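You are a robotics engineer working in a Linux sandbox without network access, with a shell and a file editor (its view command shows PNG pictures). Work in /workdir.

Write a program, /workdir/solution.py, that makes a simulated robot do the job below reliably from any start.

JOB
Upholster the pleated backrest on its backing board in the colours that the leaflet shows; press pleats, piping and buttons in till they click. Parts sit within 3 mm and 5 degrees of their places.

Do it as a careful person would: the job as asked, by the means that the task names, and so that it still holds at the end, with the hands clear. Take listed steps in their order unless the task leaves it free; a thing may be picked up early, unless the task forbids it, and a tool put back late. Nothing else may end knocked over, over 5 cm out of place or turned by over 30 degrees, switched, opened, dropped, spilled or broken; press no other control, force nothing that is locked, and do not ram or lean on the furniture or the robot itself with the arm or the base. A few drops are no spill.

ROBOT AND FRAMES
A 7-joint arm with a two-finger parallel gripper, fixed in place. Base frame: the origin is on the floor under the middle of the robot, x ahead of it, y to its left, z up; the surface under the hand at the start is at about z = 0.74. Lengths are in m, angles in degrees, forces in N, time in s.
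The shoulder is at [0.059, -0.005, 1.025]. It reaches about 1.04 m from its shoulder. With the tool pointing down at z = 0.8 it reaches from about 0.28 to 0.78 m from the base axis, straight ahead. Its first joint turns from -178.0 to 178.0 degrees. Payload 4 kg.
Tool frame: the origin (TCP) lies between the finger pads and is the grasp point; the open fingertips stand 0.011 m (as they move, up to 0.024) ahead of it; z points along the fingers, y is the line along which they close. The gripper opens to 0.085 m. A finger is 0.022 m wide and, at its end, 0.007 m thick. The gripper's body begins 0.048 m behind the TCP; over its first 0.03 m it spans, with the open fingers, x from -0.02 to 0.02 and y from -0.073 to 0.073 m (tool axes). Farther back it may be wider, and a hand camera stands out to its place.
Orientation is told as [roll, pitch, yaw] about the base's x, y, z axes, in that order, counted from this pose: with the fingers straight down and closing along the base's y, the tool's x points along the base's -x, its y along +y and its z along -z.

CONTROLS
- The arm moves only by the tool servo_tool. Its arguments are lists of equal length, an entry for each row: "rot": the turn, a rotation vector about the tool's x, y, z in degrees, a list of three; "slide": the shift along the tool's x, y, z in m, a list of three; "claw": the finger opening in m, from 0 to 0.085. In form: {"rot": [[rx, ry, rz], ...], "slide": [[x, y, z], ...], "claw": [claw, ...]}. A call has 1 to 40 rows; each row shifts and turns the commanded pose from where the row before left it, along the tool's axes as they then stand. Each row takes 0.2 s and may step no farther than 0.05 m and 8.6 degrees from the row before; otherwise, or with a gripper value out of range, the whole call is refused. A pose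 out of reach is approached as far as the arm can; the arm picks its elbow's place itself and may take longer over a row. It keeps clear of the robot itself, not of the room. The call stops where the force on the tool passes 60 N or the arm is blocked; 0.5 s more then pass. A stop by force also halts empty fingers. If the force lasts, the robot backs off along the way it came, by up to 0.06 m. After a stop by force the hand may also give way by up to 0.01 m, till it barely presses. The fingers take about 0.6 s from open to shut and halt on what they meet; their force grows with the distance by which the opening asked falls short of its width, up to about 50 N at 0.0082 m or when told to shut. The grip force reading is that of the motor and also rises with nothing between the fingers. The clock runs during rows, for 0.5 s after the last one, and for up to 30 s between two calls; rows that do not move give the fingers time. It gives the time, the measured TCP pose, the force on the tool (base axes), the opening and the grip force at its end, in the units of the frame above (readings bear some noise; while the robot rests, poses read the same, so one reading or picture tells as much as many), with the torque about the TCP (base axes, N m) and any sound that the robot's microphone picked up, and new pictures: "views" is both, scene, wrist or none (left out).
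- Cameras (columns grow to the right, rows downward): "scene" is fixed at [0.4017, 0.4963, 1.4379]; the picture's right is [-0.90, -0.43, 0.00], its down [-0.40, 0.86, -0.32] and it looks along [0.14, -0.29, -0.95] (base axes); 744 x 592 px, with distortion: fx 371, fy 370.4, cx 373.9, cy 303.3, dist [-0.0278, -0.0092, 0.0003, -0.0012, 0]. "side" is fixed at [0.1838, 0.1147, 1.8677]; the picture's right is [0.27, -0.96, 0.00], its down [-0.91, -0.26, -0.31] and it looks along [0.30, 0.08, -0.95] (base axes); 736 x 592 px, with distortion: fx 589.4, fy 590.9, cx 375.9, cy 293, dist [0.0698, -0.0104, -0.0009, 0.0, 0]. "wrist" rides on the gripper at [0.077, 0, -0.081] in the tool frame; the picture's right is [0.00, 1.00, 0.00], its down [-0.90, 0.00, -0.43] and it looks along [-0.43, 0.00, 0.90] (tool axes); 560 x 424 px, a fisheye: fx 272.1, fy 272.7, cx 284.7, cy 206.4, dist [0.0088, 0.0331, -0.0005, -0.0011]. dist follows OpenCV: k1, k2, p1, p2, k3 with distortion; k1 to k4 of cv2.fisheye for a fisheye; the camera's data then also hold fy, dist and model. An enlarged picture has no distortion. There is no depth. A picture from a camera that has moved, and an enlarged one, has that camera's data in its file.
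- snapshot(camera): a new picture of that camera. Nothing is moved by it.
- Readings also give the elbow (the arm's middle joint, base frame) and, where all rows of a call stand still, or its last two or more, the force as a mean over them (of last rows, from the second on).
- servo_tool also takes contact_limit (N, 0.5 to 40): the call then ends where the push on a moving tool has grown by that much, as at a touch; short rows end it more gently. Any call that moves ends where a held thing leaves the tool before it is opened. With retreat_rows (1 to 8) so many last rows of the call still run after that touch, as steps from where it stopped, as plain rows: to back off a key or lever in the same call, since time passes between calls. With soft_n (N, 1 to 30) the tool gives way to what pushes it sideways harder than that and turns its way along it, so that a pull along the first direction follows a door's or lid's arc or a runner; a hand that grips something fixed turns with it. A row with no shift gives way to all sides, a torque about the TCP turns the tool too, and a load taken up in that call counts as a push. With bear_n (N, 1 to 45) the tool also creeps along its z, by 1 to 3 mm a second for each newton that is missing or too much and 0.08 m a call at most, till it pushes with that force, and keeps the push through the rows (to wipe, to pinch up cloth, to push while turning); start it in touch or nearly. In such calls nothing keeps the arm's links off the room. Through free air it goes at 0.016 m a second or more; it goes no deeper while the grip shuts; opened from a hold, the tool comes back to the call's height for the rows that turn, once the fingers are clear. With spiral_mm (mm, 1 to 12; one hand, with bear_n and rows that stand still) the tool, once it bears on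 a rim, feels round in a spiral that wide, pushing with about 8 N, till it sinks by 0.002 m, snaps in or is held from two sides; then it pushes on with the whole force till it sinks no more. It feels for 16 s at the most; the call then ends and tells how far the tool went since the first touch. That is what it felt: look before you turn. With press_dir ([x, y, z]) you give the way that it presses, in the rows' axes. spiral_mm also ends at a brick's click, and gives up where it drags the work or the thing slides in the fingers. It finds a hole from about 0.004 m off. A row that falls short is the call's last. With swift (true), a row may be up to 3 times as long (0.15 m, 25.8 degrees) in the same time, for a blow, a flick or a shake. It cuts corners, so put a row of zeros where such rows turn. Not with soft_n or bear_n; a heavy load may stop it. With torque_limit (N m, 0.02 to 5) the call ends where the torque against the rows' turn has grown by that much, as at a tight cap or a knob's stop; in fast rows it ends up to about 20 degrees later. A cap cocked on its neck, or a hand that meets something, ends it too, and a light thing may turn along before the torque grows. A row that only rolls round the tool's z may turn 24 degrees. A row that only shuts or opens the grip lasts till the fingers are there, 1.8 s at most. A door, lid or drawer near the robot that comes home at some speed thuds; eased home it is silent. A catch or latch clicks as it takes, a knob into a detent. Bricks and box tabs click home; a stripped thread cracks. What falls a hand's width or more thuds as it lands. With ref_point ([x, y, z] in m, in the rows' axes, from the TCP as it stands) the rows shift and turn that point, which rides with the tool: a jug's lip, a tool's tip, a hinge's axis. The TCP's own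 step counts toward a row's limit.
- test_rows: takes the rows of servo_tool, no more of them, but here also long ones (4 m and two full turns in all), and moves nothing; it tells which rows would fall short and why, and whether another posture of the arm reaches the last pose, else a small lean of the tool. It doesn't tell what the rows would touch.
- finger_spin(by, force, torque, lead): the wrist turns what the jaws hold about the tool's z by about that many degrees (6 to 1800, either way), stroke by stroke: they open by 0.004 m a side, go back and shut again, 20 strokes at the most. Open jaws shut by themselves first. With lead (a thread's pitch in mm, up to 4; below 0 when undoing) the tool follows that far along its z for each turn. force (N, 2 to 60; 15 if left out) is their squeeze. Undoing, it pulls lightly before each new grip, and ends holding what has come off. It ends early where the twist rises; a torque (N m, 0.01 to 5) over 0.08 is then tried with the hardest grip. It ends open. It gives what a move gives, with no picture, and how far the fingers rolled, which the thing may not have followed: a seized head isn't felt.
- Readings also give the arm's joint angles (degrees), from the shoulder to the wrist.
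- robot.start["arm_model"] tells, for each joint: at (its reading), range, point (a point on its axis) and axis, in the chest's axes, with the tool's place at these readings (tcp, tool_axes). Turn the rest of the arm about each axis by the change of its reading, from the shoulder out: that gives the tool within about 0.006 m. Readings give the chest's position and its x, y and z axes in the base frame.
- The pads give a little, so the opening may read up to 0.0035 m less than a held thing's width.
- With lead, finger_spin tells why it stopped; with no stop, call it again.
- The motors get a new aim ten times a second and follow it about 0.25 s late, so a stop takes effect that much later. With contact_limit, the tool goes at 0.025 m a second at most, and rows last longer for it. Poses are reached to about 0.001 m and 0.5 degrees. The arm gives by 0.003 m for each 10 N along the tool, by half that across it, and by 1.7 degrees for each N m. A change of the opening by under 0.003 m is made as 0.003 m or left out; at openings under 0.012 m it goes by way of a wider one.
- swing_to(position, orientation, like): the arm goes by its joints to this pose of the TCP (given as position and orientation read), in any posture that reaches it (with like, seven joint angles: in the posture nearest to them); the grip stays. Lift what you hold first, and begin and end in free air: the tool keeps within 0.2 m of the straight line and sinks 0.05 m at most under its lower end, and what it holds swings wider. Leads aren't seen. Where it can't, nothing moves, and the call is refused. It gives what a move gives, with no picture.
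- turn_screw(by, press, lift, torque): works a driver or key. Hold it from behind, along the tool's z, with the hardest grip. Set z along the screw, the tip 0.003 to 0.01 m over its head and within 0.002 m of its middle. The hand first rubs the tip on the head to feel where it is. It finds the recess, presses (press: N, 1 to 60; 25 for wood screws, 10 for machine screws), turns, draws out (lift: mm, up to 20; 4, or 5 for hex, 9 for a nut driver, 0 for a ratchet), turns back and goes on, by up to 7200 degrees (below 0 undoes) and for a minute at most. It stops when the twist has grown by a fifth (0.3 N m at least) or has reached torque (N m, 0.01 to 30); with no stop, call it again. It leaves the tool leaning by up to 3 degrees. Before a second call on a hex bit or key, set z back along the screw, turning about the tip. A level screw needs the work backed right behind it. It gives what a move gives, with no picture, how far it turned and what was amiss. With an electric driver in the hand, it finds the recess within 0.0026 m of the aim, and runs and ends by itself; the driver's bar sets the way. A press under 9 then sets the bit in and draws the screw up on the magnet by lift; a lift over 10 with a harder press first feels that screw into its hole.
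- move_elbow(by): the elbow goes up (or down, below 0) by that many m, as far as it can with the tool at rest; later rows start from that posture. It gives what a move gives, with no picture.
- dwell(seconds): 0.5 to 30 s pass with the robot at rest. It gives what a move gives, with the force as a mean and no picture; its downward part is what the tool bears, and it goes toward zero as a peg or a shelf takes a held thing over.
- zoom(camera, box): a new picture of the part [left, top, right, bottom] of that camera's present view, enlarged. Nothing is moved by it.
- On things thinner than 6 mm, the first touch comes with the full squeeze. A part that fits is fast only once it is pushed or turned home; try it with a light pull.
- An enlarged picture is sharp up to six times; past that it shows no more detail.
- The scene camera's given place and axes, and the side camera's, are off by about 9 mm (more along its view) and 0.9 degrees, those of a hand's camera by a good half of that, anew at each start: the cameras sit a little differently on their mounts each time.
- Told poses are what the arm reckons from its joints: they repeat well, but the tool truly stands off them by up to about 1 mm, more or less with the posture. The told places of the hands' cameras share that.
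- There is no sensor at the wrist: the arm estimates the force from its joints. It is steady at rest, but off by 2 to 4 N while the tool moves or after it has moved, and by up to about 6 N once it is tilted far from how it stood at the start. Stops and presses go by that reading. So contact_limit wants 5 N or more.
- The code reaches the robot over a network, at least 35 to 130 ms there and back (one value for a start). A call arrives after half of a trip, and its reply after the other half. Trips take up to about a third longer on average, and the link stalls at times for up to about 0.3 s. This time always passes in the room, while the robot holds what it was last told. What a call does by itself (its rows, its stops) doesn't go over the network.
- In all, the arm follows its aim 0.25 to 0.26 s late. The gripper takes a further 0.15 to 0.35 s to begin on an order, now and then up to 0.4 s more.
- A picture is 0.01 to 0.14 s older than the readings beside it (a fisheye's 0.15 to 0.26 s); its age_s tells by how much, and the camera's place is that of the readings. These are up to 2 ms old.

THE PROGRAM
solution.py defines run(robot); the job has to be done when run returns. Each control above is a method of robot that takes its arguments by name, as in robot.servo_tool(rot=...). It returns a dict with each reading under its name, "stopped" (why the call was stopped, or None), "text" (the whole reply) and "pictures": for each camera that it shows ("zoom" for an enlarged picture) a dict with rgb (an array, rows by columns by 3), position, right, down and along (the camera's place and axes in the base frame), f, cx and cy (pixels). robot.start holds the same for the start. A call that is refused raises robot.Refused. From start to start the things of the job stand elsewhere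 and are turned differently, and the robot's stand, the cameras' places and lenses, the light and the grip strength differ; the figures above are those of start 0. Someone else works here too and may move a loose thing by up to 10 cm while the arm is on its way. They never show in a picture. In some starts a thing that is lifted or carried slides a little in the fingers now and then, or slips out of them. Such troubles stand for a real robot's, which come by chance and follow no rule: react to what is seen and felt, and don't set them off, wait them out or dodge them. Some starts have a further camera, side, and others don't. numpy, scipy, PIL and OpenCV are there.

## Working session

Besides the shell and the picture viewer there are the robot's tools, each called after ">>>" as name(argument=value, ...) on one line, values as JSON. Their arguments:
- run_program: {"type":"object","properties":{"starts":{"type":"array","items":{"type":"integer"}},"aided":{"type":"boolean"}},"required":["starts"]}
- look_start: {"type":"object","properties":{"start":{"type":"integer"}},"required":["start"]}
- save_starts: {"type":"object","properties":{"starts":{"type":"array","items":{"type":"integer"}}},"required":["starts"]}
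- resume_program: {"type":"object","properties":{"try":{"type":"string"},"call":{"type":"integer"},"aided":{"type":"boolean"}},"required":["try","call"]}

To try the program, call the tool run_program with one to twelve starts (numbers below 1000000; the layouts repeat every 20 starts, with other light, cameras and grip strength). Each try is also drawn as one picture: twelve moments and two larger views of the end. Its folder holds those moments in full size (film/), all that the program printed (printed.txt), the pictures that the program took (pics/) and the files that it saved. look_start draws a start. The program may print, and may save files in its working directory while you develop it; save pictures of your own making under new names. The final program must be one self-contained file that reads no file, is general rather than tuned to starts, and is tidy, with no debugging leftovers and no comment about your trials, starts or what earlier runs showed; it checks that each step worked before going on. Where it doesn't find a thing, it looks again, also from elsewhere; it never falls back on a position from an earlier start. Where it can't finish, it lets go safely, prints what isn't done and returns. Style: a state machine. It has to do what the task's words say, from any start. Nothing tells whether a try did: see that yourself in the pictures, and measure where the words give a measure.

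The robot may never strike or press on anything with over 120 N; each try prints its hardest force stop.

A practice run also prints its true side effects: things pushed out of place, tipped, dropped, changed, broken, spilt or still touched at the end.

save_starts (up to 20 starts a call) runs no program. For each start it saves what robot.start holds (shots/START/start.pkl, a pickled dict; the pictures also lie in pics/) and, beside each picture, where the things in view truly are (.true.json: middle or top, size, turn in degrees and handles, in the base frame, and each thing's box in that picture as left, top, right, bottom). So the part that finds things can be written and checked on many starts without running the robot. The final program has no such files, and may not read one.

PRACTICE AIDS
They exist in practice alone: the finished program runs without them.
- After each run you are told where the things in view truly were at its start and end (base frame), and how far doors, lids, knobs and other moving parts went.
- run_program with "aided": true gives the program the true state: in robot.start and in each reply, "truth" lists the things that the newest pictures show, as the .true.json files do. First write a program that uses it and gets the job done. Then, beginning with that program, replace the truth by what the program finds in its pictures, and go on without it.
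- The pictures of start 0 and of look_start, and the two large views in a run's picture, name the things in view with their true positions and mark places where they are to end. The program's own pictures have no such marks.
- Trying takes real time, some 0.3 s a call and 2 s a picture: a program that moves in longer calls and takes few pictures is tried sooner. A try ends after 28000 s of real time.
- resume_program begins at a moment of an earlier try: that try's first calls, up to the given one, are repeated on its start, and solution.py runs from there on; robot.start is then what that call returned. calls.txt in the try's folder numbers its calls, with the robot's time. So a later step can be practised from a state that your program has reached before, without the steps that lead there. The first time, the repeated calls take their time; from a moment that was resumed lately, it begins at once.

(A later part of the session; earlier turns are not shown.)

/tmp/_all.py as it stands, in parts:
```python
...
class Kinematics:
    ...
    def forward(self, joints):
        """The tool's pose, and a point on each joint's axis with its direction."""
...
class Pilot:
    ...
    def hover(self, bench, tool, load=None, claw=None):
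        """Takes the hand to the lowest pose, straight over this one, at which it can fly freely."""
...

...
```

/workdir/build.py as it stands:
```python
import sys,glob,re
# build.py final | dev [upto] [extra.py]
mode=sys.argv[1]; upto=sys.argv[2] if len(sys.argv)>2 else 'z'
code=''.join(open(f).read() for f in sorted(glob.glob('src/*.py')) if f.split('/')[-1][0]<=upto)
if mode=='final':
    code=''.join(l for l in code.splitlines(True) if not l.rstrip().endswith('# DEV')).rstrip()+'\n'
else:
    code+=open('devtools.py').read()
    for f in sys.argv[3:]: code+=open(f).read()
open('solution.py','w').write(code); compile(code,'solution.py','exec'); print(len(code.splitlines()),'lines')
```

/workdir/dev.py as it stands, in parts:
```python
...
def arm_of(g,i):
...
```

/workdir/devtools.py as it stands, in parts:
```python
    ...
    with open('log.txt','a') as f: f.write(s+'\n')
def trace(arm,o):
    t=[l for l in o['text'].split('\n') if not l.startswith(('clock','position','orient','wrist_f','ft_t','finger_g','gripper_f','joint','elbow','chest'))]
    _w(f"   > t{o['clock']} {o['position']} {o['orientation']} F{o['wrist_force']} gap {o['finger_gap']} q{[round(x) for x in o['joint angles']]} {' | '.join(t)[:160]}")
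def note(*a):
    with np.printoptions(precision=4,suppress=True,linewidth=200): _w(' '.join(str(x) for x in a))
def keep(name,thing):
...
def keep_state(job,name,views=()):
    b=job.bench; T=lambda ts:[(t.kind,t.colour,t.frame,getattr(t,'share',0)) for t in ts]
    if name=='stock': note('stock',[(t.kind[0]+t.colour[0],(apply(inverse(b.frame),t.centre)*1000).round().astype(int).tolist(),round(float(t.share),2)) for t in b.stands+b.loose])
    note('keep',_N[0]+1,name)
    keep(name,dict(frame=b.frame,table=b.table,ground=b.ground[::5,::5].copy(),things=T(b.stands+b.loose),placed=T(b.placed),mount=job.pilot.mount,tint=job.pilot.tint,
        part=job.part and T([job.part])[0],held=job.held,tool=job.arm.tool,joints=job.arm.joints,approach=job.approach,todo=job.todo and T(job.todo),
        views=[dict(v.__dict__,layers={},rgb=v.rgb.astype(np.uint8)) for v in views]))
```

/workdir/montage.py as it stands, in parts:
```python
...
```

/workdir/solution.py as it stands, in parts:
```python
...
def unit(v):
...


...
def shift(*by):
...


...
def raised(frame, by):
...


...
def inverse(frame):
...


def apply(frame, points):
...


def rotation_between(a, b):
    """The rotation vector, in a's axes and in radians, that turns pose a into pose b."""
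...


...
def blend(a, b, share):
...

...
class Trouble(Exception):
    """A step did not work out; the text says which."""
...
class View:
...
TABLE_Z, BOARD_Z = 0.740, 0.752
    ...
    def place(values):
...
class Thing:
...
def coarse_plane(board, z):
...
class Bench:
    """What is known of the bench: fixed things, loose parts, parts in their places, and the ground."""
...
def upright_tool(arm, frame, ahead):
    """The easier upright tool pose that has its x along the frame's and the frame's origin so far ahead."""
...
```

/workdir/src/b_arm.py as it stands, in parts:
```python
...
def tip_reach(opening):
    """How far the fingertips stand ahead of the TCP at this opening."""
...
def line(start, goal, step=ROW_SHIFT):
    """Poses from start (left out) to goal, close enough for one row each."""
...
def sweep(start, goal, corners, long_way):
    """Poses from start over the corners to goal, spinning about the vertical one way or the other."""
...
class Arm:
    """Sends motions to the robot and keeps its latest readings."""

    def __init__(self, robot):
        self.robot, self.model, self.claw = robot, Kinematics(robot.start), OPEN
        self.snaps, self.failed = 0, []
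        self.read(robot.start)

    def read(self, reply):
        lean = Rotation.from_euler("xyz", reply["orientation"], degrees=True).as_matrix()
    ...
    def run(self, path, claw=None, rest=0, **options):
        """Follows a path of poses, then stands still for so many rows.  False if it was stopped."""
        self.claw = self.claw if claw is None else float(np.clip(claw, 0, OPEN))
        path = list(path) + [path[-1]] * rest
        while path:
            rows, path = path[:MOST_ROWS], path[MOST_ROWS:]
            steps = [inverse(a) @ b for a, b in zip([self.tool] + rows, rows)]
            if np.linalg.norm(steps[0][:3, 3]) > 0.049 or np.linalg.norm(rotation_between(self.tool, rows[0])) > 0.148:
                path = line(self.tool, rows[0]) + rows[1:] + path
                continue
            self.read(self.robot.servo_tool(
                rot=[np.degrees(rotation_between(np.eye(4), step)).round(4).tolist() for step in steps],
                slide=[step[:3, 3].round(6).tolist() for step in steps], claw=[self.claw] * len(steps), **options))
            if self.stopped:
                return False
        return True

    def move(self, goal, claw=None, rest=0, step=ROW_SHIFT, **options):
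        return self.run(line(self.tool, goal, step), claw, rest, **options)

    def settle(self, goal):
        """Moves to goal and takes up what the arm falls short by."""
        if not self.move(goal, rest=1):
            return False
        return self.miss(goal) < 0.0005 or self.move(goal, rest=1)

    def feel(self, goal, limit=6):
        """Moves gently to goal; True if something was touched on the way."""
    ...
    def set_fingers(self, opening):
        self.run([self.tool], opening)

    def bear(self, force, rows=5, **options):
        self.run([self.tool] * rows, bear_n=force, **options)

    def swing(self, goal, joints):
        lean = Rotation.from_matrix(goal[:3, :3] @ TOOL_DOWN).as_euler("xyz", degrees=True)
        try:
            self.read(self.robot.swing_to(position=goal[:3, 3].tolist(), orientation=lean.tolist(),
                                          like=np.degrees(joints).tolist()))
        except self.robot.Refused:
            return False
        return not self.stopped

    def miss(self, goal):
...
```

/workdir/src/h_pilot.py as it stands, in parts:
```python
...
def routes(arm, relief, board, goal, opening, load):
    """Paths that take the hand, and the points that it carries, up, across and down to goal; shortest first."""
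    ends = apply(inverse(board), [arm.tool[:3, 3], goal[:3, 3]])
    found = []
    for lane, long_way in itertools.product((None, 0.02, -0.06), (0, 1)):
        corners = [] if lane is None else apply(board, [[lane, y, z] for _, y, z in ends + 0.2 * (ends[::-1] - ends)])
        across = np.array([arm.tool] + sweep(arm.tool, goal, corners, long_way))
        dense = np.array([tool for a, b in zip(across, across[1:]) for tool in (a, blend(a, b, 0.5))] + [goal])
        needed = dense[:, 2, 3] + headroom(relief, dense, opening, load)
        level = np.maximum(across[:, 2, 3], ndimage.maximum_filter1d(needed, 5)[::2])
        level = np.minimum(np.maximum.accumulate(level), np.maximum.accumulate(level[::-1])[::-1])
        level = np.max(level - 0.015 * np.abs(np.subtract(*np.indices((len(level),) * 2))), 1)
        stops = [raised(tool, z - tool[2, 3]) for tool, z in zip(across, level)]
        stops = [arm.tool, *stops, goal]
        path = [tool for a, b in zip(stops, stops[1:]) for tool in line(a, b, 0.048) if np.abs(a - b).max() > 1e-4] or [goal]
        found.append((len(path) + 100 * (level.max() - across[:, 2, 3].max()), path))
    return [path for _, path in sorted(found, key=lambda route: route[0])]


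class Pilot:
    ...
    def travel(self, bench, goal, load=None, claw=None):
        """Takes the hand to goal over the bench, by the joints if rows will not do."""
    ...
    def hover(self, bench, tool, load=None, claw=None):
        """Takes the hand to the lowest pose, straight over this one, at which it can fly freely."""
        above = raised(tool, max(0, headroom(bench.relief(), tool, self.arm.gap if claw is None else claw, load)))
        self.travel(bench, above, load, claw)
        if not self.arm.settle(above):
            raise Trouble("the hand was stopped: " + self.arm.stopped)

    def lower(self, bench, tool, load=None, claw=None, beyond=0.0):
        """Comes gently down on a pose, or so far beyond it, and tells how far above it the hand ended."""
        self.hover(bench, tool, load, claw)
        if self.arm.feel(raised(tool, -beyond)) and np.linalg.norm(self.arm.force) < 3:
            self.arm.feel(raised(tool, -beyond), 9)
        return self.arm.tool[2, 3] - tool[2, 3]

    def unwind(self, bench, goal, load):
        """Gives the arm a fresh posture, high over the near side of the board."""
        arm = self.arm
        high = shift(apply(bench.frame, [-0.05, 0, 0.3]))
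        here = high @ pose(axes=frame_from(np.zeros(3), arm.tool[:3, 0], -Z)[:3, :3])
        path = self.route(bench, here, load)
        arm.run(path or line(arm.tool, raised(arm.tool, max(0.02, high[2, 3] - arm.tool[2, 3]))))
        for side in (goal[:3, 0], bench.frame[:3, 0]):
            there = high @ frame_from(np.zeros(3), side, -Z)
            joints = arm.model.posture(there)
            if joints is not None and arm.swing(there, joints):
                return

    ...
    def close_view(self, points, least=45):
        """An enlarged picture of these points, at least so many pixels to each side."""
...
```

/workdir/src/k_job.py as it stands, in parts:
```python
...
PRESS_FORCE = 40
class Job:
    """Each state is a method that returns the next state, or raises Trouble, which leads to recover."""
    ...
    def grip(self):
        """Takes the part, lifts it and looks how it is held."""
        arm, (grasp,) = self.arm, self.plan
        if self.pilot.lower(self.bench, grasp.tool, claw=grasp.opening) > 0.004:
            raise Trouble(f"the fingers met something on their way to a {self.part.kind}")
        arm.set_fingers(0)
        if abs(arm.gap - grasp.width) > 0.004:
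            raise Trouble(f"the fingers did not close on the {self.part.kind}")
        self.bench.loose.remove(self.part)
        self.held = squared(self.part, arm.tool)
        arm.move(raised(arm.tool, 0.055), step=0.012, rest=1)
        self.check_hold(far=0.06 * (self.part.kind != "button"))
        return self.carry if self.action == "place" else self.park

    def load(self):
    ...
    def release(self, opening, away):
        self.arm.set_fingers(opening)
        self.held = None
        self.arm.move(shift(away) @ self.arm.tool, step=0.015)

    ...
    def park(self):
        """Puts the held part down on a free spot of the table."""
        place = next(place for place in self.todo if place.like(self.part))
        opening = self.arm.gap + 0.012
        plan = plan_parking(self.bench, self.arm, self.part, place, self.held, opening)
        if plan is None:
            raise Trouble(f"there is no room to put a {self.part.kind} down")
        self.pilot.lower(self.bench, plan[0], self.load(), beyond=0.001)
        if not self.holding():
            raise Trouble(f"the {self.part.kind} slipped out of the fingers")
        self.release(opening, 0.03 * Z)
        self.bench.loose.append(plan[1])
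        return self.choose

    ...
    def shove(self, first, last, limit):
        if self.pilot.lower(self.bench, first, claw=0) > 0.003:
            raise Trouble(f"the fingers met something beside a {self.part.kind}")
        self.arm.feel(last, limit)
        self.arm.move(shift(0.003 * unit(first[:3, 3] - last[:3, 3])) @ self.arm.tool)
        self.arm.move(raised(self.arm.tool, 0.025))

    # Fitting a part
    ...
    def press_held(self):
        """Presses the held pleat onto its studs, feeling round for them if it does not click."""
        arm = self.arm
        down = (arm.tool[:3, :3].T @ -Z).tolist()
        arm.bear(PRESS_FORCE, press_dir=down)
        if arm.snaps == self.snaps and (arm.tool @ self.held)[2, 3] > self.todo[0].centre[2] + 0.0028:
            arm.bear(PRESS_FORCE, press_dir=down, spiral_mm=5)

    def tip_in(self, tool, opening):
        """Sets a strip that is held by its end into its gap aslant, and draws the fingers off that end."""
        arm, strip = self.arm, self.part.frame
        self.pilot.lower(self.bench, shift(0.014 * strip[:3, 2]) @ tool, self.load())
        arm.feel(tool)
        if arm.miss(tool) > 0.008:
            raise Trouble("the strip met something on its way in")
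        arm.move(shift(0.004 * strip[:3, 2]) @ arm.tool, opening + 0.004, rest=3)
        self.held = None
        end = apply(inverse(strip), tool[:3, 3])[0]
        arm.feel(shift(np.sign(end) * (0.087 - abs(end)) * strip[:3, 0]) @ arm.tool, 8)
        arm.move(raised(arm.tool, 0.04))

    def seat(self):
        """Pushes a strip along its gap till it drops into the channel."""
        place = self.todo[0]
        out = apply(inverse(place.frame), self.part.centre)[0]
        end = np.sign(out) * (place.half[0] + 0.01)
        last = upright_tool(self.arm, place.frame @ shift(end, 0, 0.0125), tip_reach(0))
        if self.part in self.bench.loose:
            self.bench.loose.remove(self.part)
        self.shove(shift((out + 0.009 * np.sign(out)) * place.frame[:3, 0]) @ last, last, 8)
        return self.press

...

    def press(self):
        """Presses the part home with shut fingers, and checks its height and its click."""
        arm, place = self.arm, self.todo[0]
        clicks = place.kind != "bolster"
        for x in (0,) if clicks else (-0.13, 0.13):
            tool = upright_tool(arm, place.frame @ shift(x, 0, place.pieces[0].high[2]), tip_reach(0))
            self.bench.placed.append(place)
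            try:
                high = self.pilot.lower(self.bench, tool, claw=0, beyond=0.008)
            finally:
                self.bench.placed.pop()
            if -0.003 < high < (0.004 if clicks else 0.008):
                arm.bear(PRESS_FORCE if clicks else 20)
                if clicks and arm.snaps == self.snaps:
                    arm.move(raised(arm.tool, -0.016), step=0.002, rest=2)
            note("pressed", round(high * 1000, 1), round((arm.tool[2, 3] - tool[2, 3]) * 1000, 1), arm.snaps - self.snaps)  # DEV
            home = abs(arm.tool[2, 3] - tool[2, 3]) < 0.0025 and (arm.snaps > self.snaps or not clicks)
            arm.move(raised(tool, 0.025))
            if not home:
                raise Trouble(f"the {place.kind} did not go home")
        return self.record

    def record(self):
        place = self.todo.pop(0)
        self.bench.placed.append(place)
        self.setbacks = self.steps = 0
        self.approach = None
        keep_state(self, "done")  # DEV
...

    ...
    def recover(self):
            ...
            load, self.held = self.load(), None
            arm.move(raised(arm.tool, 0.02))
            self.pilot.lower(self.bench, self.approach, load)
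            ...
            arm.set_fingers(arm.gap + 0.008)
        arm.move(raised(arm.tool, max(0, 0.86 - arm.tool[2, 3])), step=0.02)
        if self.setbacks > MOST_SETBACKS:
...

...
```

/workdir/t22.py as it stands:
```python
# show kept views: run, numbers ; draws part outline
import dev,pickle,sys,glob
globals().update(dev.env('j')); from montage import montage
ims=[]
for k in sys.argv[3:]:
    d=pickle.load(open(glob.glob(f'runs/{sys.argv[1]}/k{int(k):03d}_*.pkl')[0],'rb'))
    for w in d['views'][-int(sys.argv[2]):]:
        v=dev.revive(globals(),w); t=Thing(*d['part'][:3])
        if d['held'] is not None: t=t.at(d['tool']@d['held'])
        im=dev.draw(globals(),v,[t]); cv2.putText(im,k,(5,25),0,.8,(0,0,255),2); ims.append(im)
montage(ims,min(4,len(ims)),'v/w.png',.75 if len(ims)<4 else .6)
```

View /workdir/v/w.png

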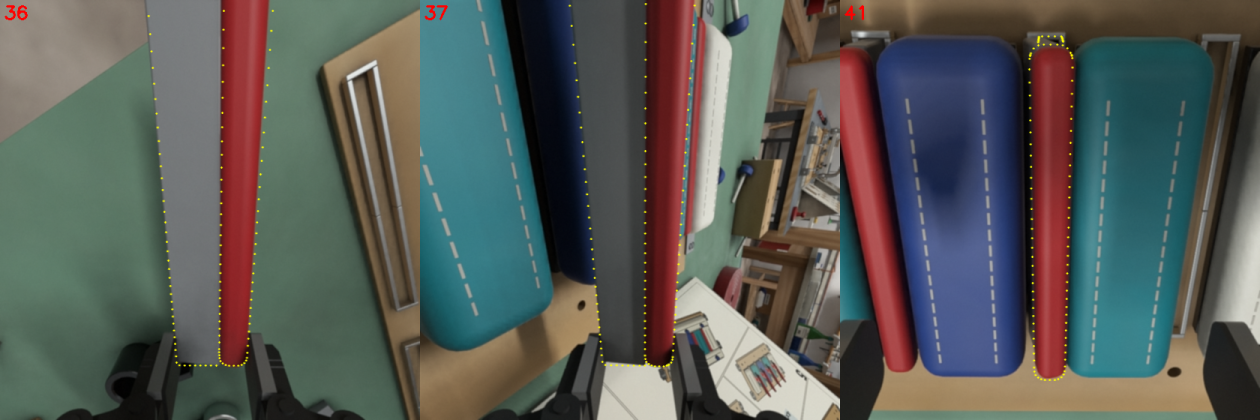

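```bash
cd /workdir
cat > sub.py <<'E'
def sub(f,a,b,n=1):
    s=open(f).read(); assert s.count(a)>=1,(f,a); open(f,'w').write(s.replace(a,b) if n==0 else s.replace(a,b,n))
E
python3 - <<'E'
from sub import sub
sub('src/b_arm.py','''    """Sends motions to the robot and keeps its latest readings."""''','''    """Sends motions to the robot and keeps its latest readings.  The robot counts each row from the pose
    that it was last told, which is reckoned here as aim and kept in step with the readings."""''')
sub('src/b_arm.py','''        self.read(robot.start)
''','''        self.read(robot.start)
        self.aim = self.tool
''')
sub('src/b_arm.py','''            steps = [inverse(a) @ b for a, b in zip([self.tool] + rows, rows)]
            if np.linalg.norm(steps[0][:3, 3]) > 0.049 or np.linalg.norm(rotation_between(self.tool, rows[0])) > 0.148:
                path = line(self.tool, rows[0]) + rows[1:] + path
''','''            steps = [inverse(a) @ b for a, b in zip([self.aim] + rows, rows)]
            if np.linalg.norm(steps[0][:3, 3]) > 0.049 or np.linalg.norm(rotation_between(self.aim, rows[0])) > 0.148:
                path = line(self.aim, rows[0]) + rows[1:] + path
''')
sub('src/b_arm.py','''            if self.stopped:
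                return False
        return True
''','''            told = min(rows, key=self.miss) if self.stopped else rows[-1]
            note("   e", ((self.tool[:3, 3] - told[:3, 3]) * 1000).round(1), np.degrees(rotation_between(told, self.tool)).round(1))  # DEV
            self.aim = blend(told, self.tool, 1 if np.linalg.norm(rotation_between(told, self.tool)) > 0.035 else 0.15)
            astray = self.stopped or np.linalg.norm(self.tool[:3, 3] - told[:3, 3]) > 0.002
            self.aim[:3, 3] = blend(told, self.tool, 1 if astray else 0.3)[:3, 3]
            if self.stopped:
                return False
        return True
''')
sub('src/b_arm.py','return self.run(line(self.tool, goal, step), claw, rest, **options)','return self.run(line(self.aim, goal, step), claw, rest, **options)')
sub('src/b_arm.py','''    def settle(self, goal):
        """Moves to goal and takes up what the arm falls short by."""
        if not self.move(goal, rest=1):
            return False
        return self.miss(goal) < 0.0005 or self.move(goal, rest=1)
''','''    def step(self, by, **options):
        return self.move(shift(by) @ self.aim, **options)
''')
sub('src/b_arm.py','self.run([self.tool], opening)','self.run([self.aim], opening)')
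sub('src/b_arm.py','self.run([self.tool] * rows, bear_n=force, **options)','''self.run([self.aim] * rows, bear_n=force, press_dir=(-self.aim[2, :3]).round(4).tolist(), **options)''')
sub('src/b_arm.py','''        except self.robot.Refused:
            return False
''','''        except self.robot.Refused:
            return False
        self.aim = self.tool
''')
sub('src/h_pilot.py','''        if not self.arm.settle(above):
            raise Trouble("the hand was stopped: " + self.arm.stopped)
''','''        if self.arm.miss(above) > 0.0025:
            self.arm.move(above)
''')
sub('src/h_pilot.py','''        if self.arm.feel(raised(tool, -beyond)) and np.linalg.norm(self.arm.force) < 3:''','''        if self.arm.feel(raised(tool, -beyond)) and self.arm.tool[2, 3] > tool[2, 3] + 0.007:''')
sub('src/h_pilot.py','''        self.travel(bench, above, load, claw)
''','''        if self.arm.miss(above) > 0.0025 or claw is not None:
            self.travel(bench, above, load, claw)
''')
s=open('src/h_pilot.py').read()
s=s.replace('[arm.tool[:3, 3], goal[:3, 3]]','[arm.aim[:3, 3], goal[:3, 3]]').replace('np.array([arm.tool] + sweep(arm.tool,','np.array([arm.aim] + sweep(arm.aim,').replace('stops = [arm.tool, *stops, goal]','stops = [arm.aim, *stops, goal]').replace('line(arm.tool, raised(arm.tool,','line(arm.aim, raised(arm.aim,')
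open('src/h_pilot.py','w').write(s)
f='src/k_job.py'
sub(f,'arm.move(raised(arm.tool, 0.055), step=0.012, rest=1)','arm.step(0.055 * Z, step=0.012, rest=1)')
sub(f,'self.arm.move(shift(away) @ self.arm.tool, step=0.015)','self.arm.step(away, step=0.015)')
sub(f,'''        self.arm.move(shift(0.003 * unit(first[:3, 3] - last[:3, 3])) @ self.arm.tool)
        self.arm.move(raised(self.arm.tool, 0.025))
''','''        back = shift(0.003 * unit(first[:3, 3] - last[:3, 3])) @ self.arm.aim
        self.arm.run([back, raised(back, 0.025)])
''')
sub(f,'''            self.release(opening, 0.03 * Z)
        if place.kind''','''            self.release(opening, 0.045 * Z)
        if place.kind''')
sub(f,'''        down = (arm.tool[:3, :3].T @ -Z).tolist()
''','')
sub(f,', press_dir=down','',0)
sub(f,'arm.move(shift(0.004 * strip[:3, 2]) @ arm.tool, opening + 0.004, rest=3)','arm.step(0.004 * strip[:3, 2], claw=opening + 0.004, rest=3)')
sub(f,'* strip[:3, 0]) @ arm.tool, 8)','* strip[:3, 0]) @ arm.aim, 8)')
sub(f,'arm.move(raised(arm.tool, 0.04))','arm.step(0.04 * Z)')
sub(f,'arm.move(raised(arm.tool, -0.016), step=0.002, rest=2)','arm.step(-0.006 * Z, step=0.002, rest=2)')
sub(f,'arm.move(raised(tool, 0.025))','arm.step(0.045 * Z)')
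sub(f,'arm.move(raised(arm.tool, 0.02))','arm.step(0.03 * Z)')
sub(f,'arm.move(raised(arm.tool, max(0, 0.86 - arm.tool[2, 3])), step=0.02)','arm.step(max(0, 0.86 - arm.tool[2, 3]) * Z, step=0.02)')
sub('devtools.py','''def note(*a):
    with''','''def _r(x):
    if isinstance(x,(float,np.floating)): return round(float(x),4)
    if isinstance(x,np.integer): return int(x)
    if isinstance(x,np.ndarray): return [_r(k) for k in (x.round(1) if np.abs(x).max(initial=0)>1.01 else x.round(3))] if x.ndim else _r(float(x))
    if isinstance(x,(list,tuple)): return [_r(k) for k in x]
    if isinstance(x,dict): return {k:_r(v) for k,v in x.items()}
    return x
def note(*a):
    a=_r(a)
    with''')
sub('devtools.py','''def trace(arm,o):
''','''def trace(arm,o):
    arm.clock=o['clock']
''')
sub('devtools.py',"[:160]}","[:160].replace('the force on the tool changed by as much as was asked; the commanded pose now lies on the row','touch').replace('s line, as far along as the tool got','')}")
sub('devtools.py',"note('keep',_N[0]+1,name)","note('keep',_N[0]+1,name,job.arm.clock)")
E
cat > resume.py <<'E'
# resume.py RUN K [extra.py | state]: solution.py that restores the job from kept state K
import sys,glob,pickle,base64,zlib,os,subprocess
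run,k,extra=sys.argv[1:4]; subprocess.run(['python3','build.py','dev'],stdout=subprocess.DEVNULL)
d=pickle.load(open(glob.glob(f'runs/{run}/k{int(k):03d}_*.pkl')[0],'rb')); d.pop('views')
first=sys.argv[4] if len(sys.argv)>4 else run
st=pickle.load(open(glob.glob(f'runs/{first}/k001_survey.pkl')[0],'rb'))['start']; st=dict(st,pictures={'wrist':dict(st['pictures']['wrist'],rgb=st['pictures']['wrist']['rgb']*0)})
blob=base64.b64encode(zlib.compress(pickle.dumps((d,st)))).decode()
code=f'''
def restore(robot):
    import base64,zlib
    d,st=_pk.loads(zlib.decompress(base64.b64decode("{blob}")))
    for key in ('arm_model','chest position','pictures'): robot.start[key]=st[key]
    if 'position' not in robot.start: robot.start.update({{k:v for k,v in robot.dwell(seconds=0.5).items() if k!='pictures'}})
    job=Job(robot); b=job.bench=Bench(d['frame']); b.table=d['table']; b.ground=np.kron(d['ground'],np.ones((5,5),np.float32))
    def T(x):
        t=Thing(*x[:3]); t.share=x[3]; return t
    for x in d['things']: (b.stands if x[1]=='wood' else b.loose).append(T(x))
    b.placed=[T(x) for x in d['placed']]; job.todo=[T(x) for x in d['todo']] if d['todo'] else None
    job.pilot.mount,job.pilot.tint,job.pilot.table=d['mount'],d['tint'],coarse_plane(b.frame,TABLE_Z)[b.table]
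    job.arm.claw=0 if job.arm.gap<0.002 else job.arm.gap; job.part=d['part'] and T(d['part'])
    return job
'''
code+=open(extra).read() if extra.endswith('.py') else f'def run(robot):\n    job=restore(robot); job.locate=job.{extra}; job.run()\n'
open('solution.py','a').write(code); compile(open('solution.py').read(),'s','exec')
E
cat > lg.sh <<'E'
#!/bin/bash
# short log
grep -vE '^(   |== (choose|look|grip|record|carry|insert|press)|options)' /workdir/runs/$1/log.txt | cut -c1-${2:-170}
E
chmod +x lg.sh; grep -nE '\b480\.3|\b463\.9' runs/019_start7/calls.txt | cut -c1-150
cat > x1.py <<'E'
def run(robot):
    job=restore(robot); arm,P,b=job.arm,job.pilot,job.bench; place=job.todo[0]
    print(sorted(robot.start.keys()))
    tool=upright_tool(arm,place.frame@shift(0,0,0.0165),tip_reach(0))
    print('high',P.lower(b,tool,claw=0,beyond=0.008))
    arm.bear(40,spiral_mm=4); print(arm.tool[2,3]-tool[2,3],arm.snaps)
    arm.step(0.045*Z)
    keep_state(job,'x',[P.close_view(apply(place.frame,place.points))])
E
python3 resume.py 019_start7 37 x1.py
```

```text
302:302 463.9 s servo_tool
315:315 480.3 s servo_tool
```

>>> resume_program(try="019_start7", call=315)

```text
start 7: the program ran to its end; ended at 494 s after 5 calls; force stops 0; side effects: none; picture: runs/020_start7/film.png
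truly, at the start (base frame, m): vinyl bolster middle [0.468, -0.253, 0.76], turned -88.0 degrees; vinyl bolster middle [0.492, -0.348, 0.76], turned -91.0 degrees; vinyl pleat middle [0.322, 0.083, 0.758], turned -15.0 degrees; vinyl pleat middle [0.587, 0.287, 0.758], turned -85.0 degrees; vinyl pleat middle [0.362, 0.394, 0.758], turned -95.0 degrees; vinyl pleat middle [0.57, 0.216, 0.758], turned -90.0 degrees; vinyl pleat middle [0.403, 0.319, 0.758], turned -88.0 degrees; tufting button middle [0.294, 0.31, 0.747], turned 164.0 degrees; tufting button middle [0.666, 0.424, 0.748], turned -33.0 degrees; tufting button middle [0.528, 0.151, 0.754], turned 61.0 degrees; tufting button middle [0.519, 0.451, 0.747], turned 178.0 degrees; tufting button middle [0.362, 0.219, 0.747], turned 146.0 degrees; tufting button middle [0.543, 0.334, 0.748], turned -15.0 degrees; piping strip middle [0.346, -0.535, 0.746], turned -116.0 degrees; piping strip middle [0.566, -0.406, 0.762], turned -90.0 degrees; piping strip middle [0.394, -0.45, 0.762], turned -90.0 degrees
truly, at the end (base frame, m): vinyl bolster middle [0.468, -0.253, 0.76], turned -88.0 degrees; vinyl bolster middle [0.492, -0.348, 0.76], turned -91.0 degrees; vinyl pleat middle [0.495, -0.144, 0.77], turned 90.0 degrees; vinyl pleat middle [0.495, -0.082, 0.77], turned -90.0 degrees; vinyl pleat middle [0.495, -0.02, 0.77], turned -90.0 degrees; vinyl pleat middle [0.495, 0.042, 0.77], turned -90.0 degrees; vinyl pleat middle [0.495, 0.104, 0.77], turned -90.0 degrees; tufting button middle [0.294, 0.31, 0.747], turned 164.0 degrees; tufting button middle [0.666, 0.424, 0.748], turned -33.0 degrees; tufting button middle [0.513, 0.193, 0.748], turned -58.0 degrees; tufting button middle [0.519, 0.451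, 0.747], turned 178.0 degrees; tufting button middle [0.362, 0.219, 0.748], turned 147.0 degrees; tufting button middle [0.544, 0.338, 0.748], turned 56.0 degrees; piping strip middle [0.495, -0.051, 0.769], turned -90.0 degrees; piping strip middle [0.495, 0.073, 0.769], turned -90.0 degrees; piping strip middle [0.495, 0.011, 0.769], turned -90.0 degrees
['arm_model', 'chest axes', 'chest position', 'clock', 'elbow', 'finger_gap', 'ft_torque', 'gripper_force', 'joint angles', "joints allow a turn about the tool's z of", 'orientation', 'pictures', 'position', 'stopped', 'text', 'wrist_force']
high 0.005383219244700754
-1.6780755299317107e-05 1
```

```bash
cd /workdir && cat runs/020_start7/log.txt | sed 's/q\[[^]]*\]//' | cut -c1-220; python3 - <<'E'
from sub import sub
f='src/k_job.py'
s=open(f).read()
a=s.index('    def press(self):'); b=s.index('    def record(self):')
s=s[:a]+'''    def press(self):
        """Presses the part home with shut fingers, and checks its height and its click."""
        arm, place = self.arm, self.todo[0]
        clicks = place.kind != "bolster"
        for x in (0,) if clicks else (-0.13, 0.13, -0.13):
            tool = upright_tool(arm, place.frame @ shift(x, 0, place.pieces[0].high[2]), tip_reach(0))
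            self.pilot.hover(self.bench, raised(tool, 0.018), claw=0)
            arm.feel(raised(tool, -0.008))
            high = arm.tool[2, 3] - tool[2, 3]
            if 0.0025 < high < 0.009 and place.kind != "button":
                arm.bear(PRESS_FORCE, spiral_mm=4)
            if abs(arm.tool[2, 3] - tool[2, 3]) < 0.004 and arm.snaps == self.snaps:
                arm.bear(PRESS_FORCE if clicks else 20)
                if clicks and arm.snaps == self.snaps:
                    arm.step(-0.006 * Z, step=0.002, rest=2)
            note("pressed", high * 1000, (arm.tool[2, 3] - tool[2, 3]) * 1000, arm.snaps - self.snaps)  # DEV
            home = abs(arm.tool[2, 3] - tool[2, 3]) < 0.0025 and (arm.snaps > self.snaps or not clicks)
            arm.step(0.045 * Z)
            if not home:
                raise Trouble(f"the {place.kind} did not go home")
        return self.record

'''+s[b:]
s=s.replace("(-0.13, 0.13, -0.13)","(-0.13, 0.13)")
s=s.replace("end = np.sign(out) * (place.half[0] + 0.01)","end = np.sign(out) * (place.half[0] + 0.0108)")
open(f,'w').write(s)
E
python3 build.py dev
```

```text
   > t480.3 [0.4943, -0.0506, 0.8338] [-0.2, 0.2, 0.0] F[0.9, -0.4, 0.8] gap 0.0  
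   > t482.1 [0.4956, -0.0505, 0.8225] [0.4, 0.1, 0.1] F[0.7, 0.6, 1.7] gap 0.0  mean force: [0.89, 0.6, 1.75]
   e [0.5, 0.2, -0.7] [-0.4, 0.1, -0.1]
   > t483.5 [0.4954, -0.0499, 0.8141] [0.4, 0.1, 0.1] F[-0.1, 0.6, 1.5] gap 0.0  stopped in row 4: touch'
   e [0.2, 0.8, 0.0] [-0.4, 0.1, -0.1]
   > t493.4 [0.495, -0.0433, 0.8087] [0.1, 0.0, 0.6] F[-1.2, -0.3, 3.2] gap 0.0  mean force: [-0.75, -0.01, 9.94] | the tool went since the first touch: [-0.0011, 0.007, -0.005] | heard: snap | stopped in row 5: it sank 
   e [-0.4, 6.6, -5.4] [-0.0, -0.0, -0.5]
   > t494.4 [0.495, -0.0445, 0.8536] [0.1, -0.1, 0.5] F[-0.9, 0.3, 0.9] gap 0.0  
   e [0.0, -1.2, -0.1] [-0.0, -0.1, -0.4]
keep 1 x 494.4
2009 lines
```

>>> run_program(starts=[7,5,17])

```text
start 7: the program ran to its end; ended at 1025 s after 516 calls; force stops 0; side effects: none; picture: runs/021_start7/film.png
truly, at the start (base frame, m): vinyl bolster middle [0.468, -0.253, 0.76], turned -88.0 degrees; vinyl bolster middle [0.492, -0.348, 0.76], turned -91.0 degrees; vinyl pleat middle [0.322, 0.083, 0.758], turned -15.0 degrees; vinyl pleat middle [0.587, 0.287, 0.758], turned -85.0 degrees; vinyl pleat middle [0.362, 0.394, 0.758], turned -95.0 degrees; vinyl pleat middle [0.57, 0.216, 0.758], turned -90.0 degrees; vinyl pleat middle [0.403, 0.319, 0.758], turned -88.0 degrees; tufting button middle [0.294, 0.31, 0.747], turned 164.0 degrees; tufting button middle [0.666, 0.424, 0.748], turned -33.0 degrees; tufting button middle [0.528, 0.151, 0.754], turned 61.0 degrees; tufting button middle [0.519, 0.451, 0.747], turned 178.0 degrees; tufting button middle [0.362, 0.219, 0.747], turned 146.0 degrees; tufting button middle [0.543, 0.334, 0.748], turned -15.0 degrees; piping strip middle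 [0.346, -0.535, 0.746], turned -116.0 degrees; piping strip middle [0.566, -0.406, 0.762], turned -90.0 degrees; piping strip middle [0.394, -0.45, 0.762], turned -90.0 degrees
truly, at the end (base frame, m): vinyl bolster middle [0.397, -0.021, 0.772], turned 0.0 degrees; vinyl bolster middle [0.593, -0.019, 0.772], turned -180.0 degrees; vinyl pleat middle [0.495, -0.144, 0.77], turned -90.0 degrees; vinyl pleat middle [0.495, -0.082, 0.77], turned -90.0 degrees; vinyl pleat middle [0.495, -0.02, 0.77], turned -90.0 degrees; vinyl pleat middle [0.495, 0.042, 0.77], turned -90.0 degrees; vinyl pleat middle [0.495, 0.104, 0.77], turned -90.0 degrees; tufting button middle [0.593, -0.12, 0.774], turned -135.0 degrees; tufting button middle [0.397, -0.02, 0.774], turned -145.0 degrees; tufting button middle [0.593, 0.08, 0.774], turned -81.0 degrees; tufting button middle [0.397, 0.08, 0.774], turned -97.0 degrees; tufting button middle [0.593, -0.02, 0.774], turned -113.0 degrees; tufting button middle [0.397, -0.12, 0.774], turned 127.0 degrees; piping strip middle [0.495, -0.051, 0.769], turned -90.0 degrees; piping strip middle [0.495, 0.011, 0.769], turned -90.0 degrees; piping strip middle [0.495, 0.073, 0.769], turned -90.0 degrees
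The leaflet shows: white, teal, blue, teal, white
Setback: the hand was stopped on its way: stopped in row 17: the arm was blocked (forearm on the robot's body); the commanded pose is now the measured one
Setback: the button cannot be made out in the hand
Setback: the button cannot be made out in the hand
The backrest is done.

start 5: the program ran to its end; ended at 850 s after 447 calls; force stops 0; side effects: none; picture: runs/021_start5/film.png
truly, at the start (base frame, m): vinyl bolster middle [0.449, -0.245, 0.76], turned -87.0 degrees; vinyl bolster middle [0.463, -0.321, 0.76], turned -90.0 degrees; vinyl pleat middle [0.373, 0.221, 0.758], turned -98.0 degrees; vinyl pleat middle [0.591, 0.29, 0.758], turned -92.0 degrees; vinyl pleat middle [0.395, 0.376, 0.758], turned -90.0 degrees; vinyl pleat middle [0.57, 0.216, 0.758], turned -90.0 degrees; vinyl pleat middle [0.395, 0.296, 0.758], turned -90.0 degrees; tufting button middle [0.525, 0.448, 0.747], turned 42.0 degrees; tufting button middle [0.3, 0.372, 0.747], turned 112.0 degrees; tufting button middle [0.569, 0.371, 0.772], turned 43.0 degrees; tufting button middle [0.492, 0.161, 0.753], turned 61.0 degrees; tufting button middle [0.383, 0.432, 0.747], turned 171.0 degrees; tufting button middle [0.656, 0.375, 0.748], turned 72.0 degrees; piping strip middle [0.679, -0.398, 0.746], turned -7.0 degrees; piping strip middle [0.388, -0.51, 0.746], turned -78.0 degrees; piping strip middle [0.605, -0.534, 0.746], turned 94.0 degrees
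truly, at the end (base frame, m): vinyl bolster middle [0.397, -0.02, 0.772], turned 0.0 degrees; vinyl bolster middle [0.593, -0.02, 0.772], turned 180.0 degrees; vinyl pleat middle [0.495, 0.104, 0.77], turned -90.0 degrees; vinyl pleat middle [0.495, -0.082, 0.77], turned -90.0 degrees; vinyl pleat middle [0.495, -0.02, 0.77], turned -90.0 degrees; vinyl pleat middle [0.495, 0.042, 0.77], turned -90.0 degrees; vinyl pleat middle [0.495, -0.144, 0.77], turned -90.0 degrees; tufting button middle [0.397, 0.08, 0.774], turned -66.0 degrees; tufting button middle [0.397, -0.02, 0.774], turned 98.0 degrees; tufting button middle [0.593, 0.08, 0.774], turned 43.0 degrees; tufting button middle [0.593, -0.12, 0.774], turned -129.0 degrees; tufting button middle [0.593, -0.02, 0.774], turned 105.0 degrees; tufting button middle [0.397, -0.12, 0.774], turned -101.0 degrees; piping strip middle [0.495, 0.011, 0.769], turned -90.0 degrees; piping strip middle [0.495, -0.051, 0.769], turned -90.0 degrees; piping strip middle [0.495, -0.113, 0.769], turned 90.0 degrees
The leaflet shows: white, teal, blue, teal, white
Setback: the fingers met something beside a strip
Setback: the fingers met something beside a strip
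The backrest is done.

start 17: the program ran to its end; ended at 810 s after 420 calls; force stops 0; side effects: none; picture: runs/021_start17/film.png
truly, at the start (base frame, m): vinyl bolster middle [0.478, -0.343, 0.76], turned -91.0 degrees; vinyl bolster middle [0.476, -0.441, 0.76], turned -92.0 degrees; vinyl pleat middle [0.407, 0.131, 0.758], turned -88.0 degrees; vinyl pleat middle [0.59, 0.194, 0.758], turned -90.0 degrees; vinyl pleat middle [0.4, 0.311, 0.758], turned 61.0 degrees; vinyl pleat middle [0.57, 0.116, 0.758], turned -90.0 degrees; vinyl pleat middle [0.369, 0.2, 0.758], turned -92.0 degrees; tufting button middle [0.525, 0.312, 0.772], turned -90.0 degrees; tufting button middle [0.301, 0.285, 0.747], turned -137.0 degrees; tufting button middle [0.655, 0.282, 0.747], turned -162.0 degrees; tufting button middle [0.443, 0.044, 0.754], turned 37.0 degrees; tufting button middle [0.57, 0.272, 0.772], turned -90.0 degrees; tufting button middle [0.661, 0.345, 0.748], turned 39.0 degrees; piping strip middle [0.394, -0.506, 0.762], turned -90.0 degrees; piping strip middle [0.566, -0.506, 0.762], turned -90.0 degrees; piping strip middle [0.419, -0.631, 0.746], turned 93.0 degrees
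truly, at the end (base frame, m): vinyl bolster middle [0.593, -0.12, 0.772], turned 180.0 degrees; vinyl bolster middle [0.398, -0.12, 0.772], turned 180.0 degrees; vinyl pleat middle [0.495, -0.244, 0.77], turned -90.0 degrees; vinyl pleat middle [0.495, -0.182, 0.77], turned -90.0 degrees; vinyl pleat middle [0.495, -0.12, 0.77], turned 90.0 degrees; vinyl pleat middle [0.495, -0.058, 0.77], turned -90.0 degrees; vinyl pleat middle [0.495, 0.004, 0.77], turned -90.0 degrees; tufting button middle [0.593, -0.02, 0.774], turned -92.0 degrees; tufting button middle [0.593, -0.22, 0.774], turned -134.0 degrees; tufting button middle [0.397, -0.22, 0.774], turned -165.0 degrees; tufting button middle [0.397, -0.02, 0.774], turned 104.0 degrees; tufting button middle [0.593, -0.12, 0.774], turned -88.0 degrees; tufting button middle [0.397, -0.12, 0.774], turned 88.0 degrees; piping strip middle [0.495, -0.027, 0.769], turned -90.0 degrees; piping strip middle [0.495, -0.089, 0.769], turned -90.0 degrees; piping strip middle [0.495, -0.151, 0.769], turned -90.0 degrees
The leaflet shows: white, teal, blue, teal, white
The backrest is done.
```

```bash
cd /workdir
mkdir -p bak && cp -r src bak/src_021; for r in 7 5; do grep -n -B9 TROUBLE runs/021_start$r/log.txt | grep -v '   e ' | cut -c1-250 | sed 's/mean force.*//'; done
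```

```text
32-   > t68.2 [0.5996, -0.0624, 0.9356] [-25.2, 12.4, 87.3] F[0.2, -0.9, 0.0] gap 0.0851 q[38, 32, 56, 107, -34, 30, -57] 
34-leaflet [1.0, [97, 276], 33] ['white', 'teal', 'blue', 'teal', 'white'] 0.9798
35-== choose
36-options [[0.2, 'place', 'pleat', [0.362, 0.394]]]
37-STEP 17 place pleat [0.362, 0.394, 0.758] {'width': 0.046, 'give': 0.009, 'final': True, 'skew': 0, 'cost': 0.0, 'opening': 0.06} [0.0, 0.0, -1.0]
38-== look
39-   > t74.1 [0.285, 0.3751, 0.8565] [-14.1, 23.0, 168.5] F[-0.2, -1.5, -0.4] gap 0.0851 q[100, 28, 35, 125, 18, 14, -96] 
41:TROUBLE the hand was stopped on its way: stopped in row 17: the arm was blocked (forearm on the robot's body); the commanded pose is now the measured one
--
965-   > t777.1 [0.6756, 0.417, 0.7664] [0.0, 10.1, 162.5] F[0.1, -0.9, 1.7] gap 0.0261 q[41, 74, 16, 29, -8, 72, -53] hardest press of base, trunk or arm so far: 58 N | stops so far: 1
967-   > t778.3 [0.6755, 0.4171, 0.7682] [0.0, 10.1, 162.5] F[0.0, -0.3, 2.8] gap 0.0059 q[41, 74, 16, 29, -8, 72, -53] 
969-   > t780.0 [0.6752, 0.4164, 0.8224] [0.0, 10.1, 162.5] F[0.5, 0.2, 0.6] gap 0.0059 q[40, 71, 16, 26, -7, 78, -52] hardest press of base, trunk or arm so far: 58 N | stops so far: 1
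971-keep 74 hand 780.0
972-in hand button [[[-0.438, 0.045, -0.055], [-0.5, 0.1, 0.2], [1.5, 0.2]], [[-0.56, 0.043, 0.072], [-0.6, 0.4, 0.2], [1.4, 0.2]]]
973:TROUBLE the button cannot be made out in the hand
--
1108-   > t900.3 [0.5571, 0.3279, 0.7698] [-14.0, -29.6, 163.2] F[-0.6, -0.4, 2.0] gap 0.0106 q[32, 69, 33, 56, -57, 88, -16] hardest press of base, trunk or arm so far: 58 N | stops so far: 1
1110-   > t901.4 [0.5571, 0.3278, 0.7697] [-13.9, -29.6, 163.1] F[-0.7, -0.5, 1.9] gap 0.0056 q[32, 69, 33, 56, -57, 88, -16] 
1112-   > t903.2 [0.5578, 0.3281, 0.8248] [-13.6, -29.7, 162.9] F[-1.3, -0.6, 1.0] gap 0.0056 q[32, 64, 33, 54, -55, 92, -20] hardest press of base, trunk or arm so far: 58 N | stops so far: 1
1114-keep 83 hand 903.2
1115-in hand button [[[-0.34, 0.025, -0.076], [0.2, 0.0, 0.1], [-1.4, 0.2]], [[-0.829, 0.036, 0.288], [0.5, 4.6, 0.1], [2.5, 0.2]]]
1116:TROUBLE the button cannot be made out in the hand
365-   > t296.6 [0.6123, 0.0071, 0.8043] [54.3, -0.2, 0.3] F[-0.3, 2.2, -1.4] gap 0.0448 q[-12, 66, 25, 71, -67, 93, -123] 
367-   > t297.4 [0.6128, 0.0072, 0.845] [54.1, -0.3, 0.2] F[0.1, 3.3, -0.2] gap 0.0448 q[-11, 62, 27, 71, -66, 95, -126] 
369-== seat
370-   > t303.5 [0.6115, 0.0119, 0.8159] [0.0, -0.1, 180.0] F[1.4, 0.7, -0.3] gap 0.0 q[3, 46, 3, 82, -3, 53, 1] 
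372-   > t305.2 [0.6134, 0.0119, 0.8078] [0.0, -0.1, 180.0] F[1.8, 0.5, 0.3] gap 0.0 q[3, 47, 3, 82, -3, 52, 1] stopped in row 3: touch'
374:TROUBLE the fingers met something beside a strip
--
471-   > t392.1 [0.3698, -0.0551, 0.8048] [-55.1, -0.3, 179.9] F[0.2, 4.3, -0.2] gap 0.0448 q[-32, 54, 19, 109, -47, 79, 86] 
473-   > t392.9 [0.3694, -0.0552, 0.8453] [-55.0, -0.3, 179.9] F[-0.2, 3.4, -1.7] gap 0.0448 q[-31, 49, 21, 109, -46, 83, 83] 
475-== seat
476-   > t395.6 [0.3701, -0.0501, 0.8156] [0.0, 0.2, 180.0] F[0.2, 1.0, -0.3] gap 0.0 q[19, 28, 38, 130, -33, 31, 45] 
478-   > t397.1 [0.3705, -0.05, 0.8078] [0.0, 0.2, 180.0] F[-0.2, 0.8, -1.0] gap 0.0 q[18, 29, 36, 131, -35, 30, 46] stopped in row 3: touch'
480:TROUBLE the fingers met something beside a strip
```

View /workdir/runs/021_start7/film.png

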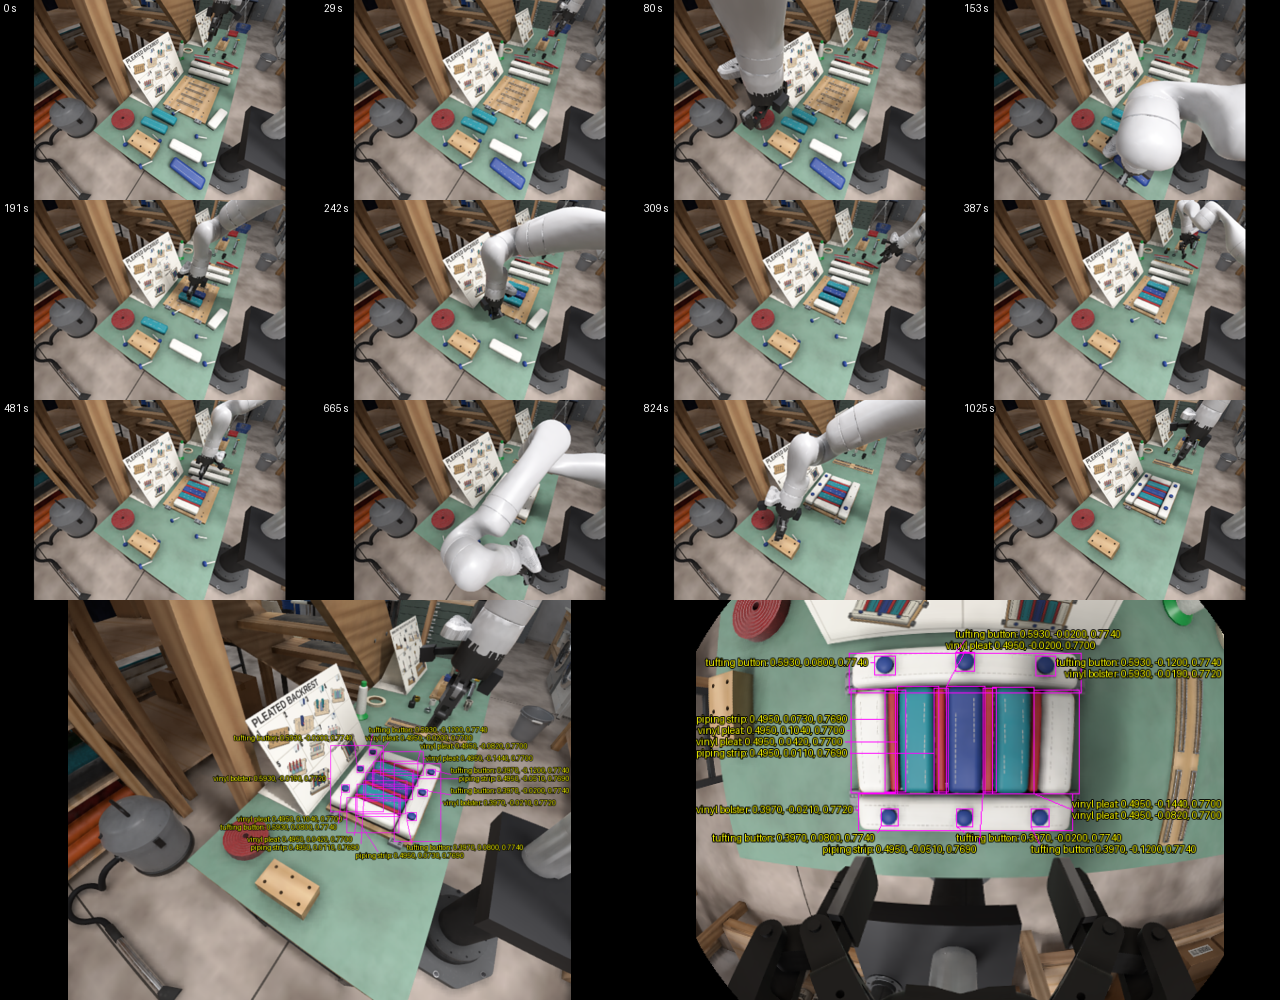

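```bash
cd /workdir && export OMP_NUM_THREADS=1; python3 - <<'E'
import pickle,numpy as np,dev
globals().update(dev.env('h'))
for i in range(20):
    s=pickle.load(open(f'shots/{i}/start.pkl','rb')); print(i,{k:np.round(p['position'],2).tolist() for k,p in s['pictures'].items() if k!='wrist'},np.round(s['chest position'],2),end='; ' if i%2==0 else '\n')
a=dev.arm_of(globals(),7); T,P,A=a.model.forward(np.radians([100, 28, 35, 125, 18, 14, -96])); print(P.round(3),T[:3,3])
E
ls shots/7/pics; python3 montage.py v/w.png 3 0.6 shots/7/pics/000_scene.png $(ls shots/*/pics/000_side.png | head -5)
```

```text
0 {'scene': [0.4, 0.5, 1.44], 'side': [0.18, 0.11, 1.87]} [0.   0.   1.02]; 1 {'scene': [0.4, -0.5, 1.44], 'side': [0.15, -0.53, 1.91]} [0.   0.   1.02]
2 {'scene': [0.4, 0.64, 1.44], 'side': [0.38, 0.22, 1.93]} [0.   0.   1.02]; 3 {'scene': [0.4, 0.65, 1.28], 'side': [0.51, 0.38, 1.95]} [-0.   -0.    1.02]
4 {'scene': [0.23, 0.64, 1.44], 'side': [0.6, 0.18, 2.26]} [-0.   -0.    1.02]; 5 {'scene': [0.4, -0.64, 1.44], 'side': [0.18, -0.3, 1.83]} [-0.    0.    1.02]
6 {'scene': [0.06, 0.49, 1.44], 'side': [0.24, -0.2, 1.88]} [ 0.   -0.    1.02]; 7 {'scene': [0.4, 0.49, 1.28], 'side': [0.19, 0.11, 1.9]} [0.   0.   1.02]
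8 {'scene': [0.06, 0.49, 1.44], 'side': [0.17, -0.21, 1.9]} [0.   0.   1.02]; 9 {'scene': [0.05, 0.64, 1.44], 'side': [0.77, 0.18, 1.86]} [0.   0.   1.02]
10 {'scene': [0.4, 0.64, 1.44], 'side': [0.17, 0.04, 1.86]} [-0.    0.    1.02]; 11 {'scene': [0.4, 0.64, 1.44], 'side': [0.27, 0.03, 1.92]} [ 0.   -0.    1.02]
12 {'scene': [0.06, -0.5, 1.44], 'side': [0.58, 0.06, 1.95]} [-0.   -0.    1.02]; 13 {'scene': [0.4, -0.5, 1.28], 'side': [0.47, -0.49, 2.26]} [-0.    0.    1.02]
14 {'scene': [0.22, 0.64, 1.44], 'side': [0.19, -0.08, 2.24]} [0.   0.   1.02]; 15 {'scene': [0.4, 0.64, 1.44], 'side': [0.05, -0.11, 2.2]} [ 0.   -0.    1.02]
16 {'scene': [0.06, 0.5, 1.44], 'side': [0.22, -0.11, 2.22]} [-0.   -0.    1.02]; 17 {'scene': [0.22, -0.5, 1.44], 'side': [0.72, 0.34, 2.18]} [-0.   -0.    1.02]
18 {'scene': [0.4, 0.5, 1.44], 'side': [0.41, 0.41, 1.9]} [0.   0.   1.02]; 19 {'scene': [0.4, -0.5, 1.44], 'side': [-0.01, -0.2, 1.88]} [-0.   -0.    1.02]
[[6.000e-02 0.000e+00 8.960e-01]
 [6.500e-02 1.000e-03 1.025e+00]
 [5.400e-02 9.900e-02 1.210e+00]
 [3.200e-02 1.990e-01 1.395e+00]
 [1.110e-01 2.840e-01 1.222e+00]
 [1.530e-01 3.270e-01 1.134e+00]
 [2.230e-01 3.550e-01 9.850e-01]] [0.28284726 0.37847884 0.85812854]
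000_scene.json
000_scene.png
000_scene.true.json
000_side.json
000_side.png
000_side.true.json
000_wrist.json
000_wrist.png
000_wrist.true.json
```

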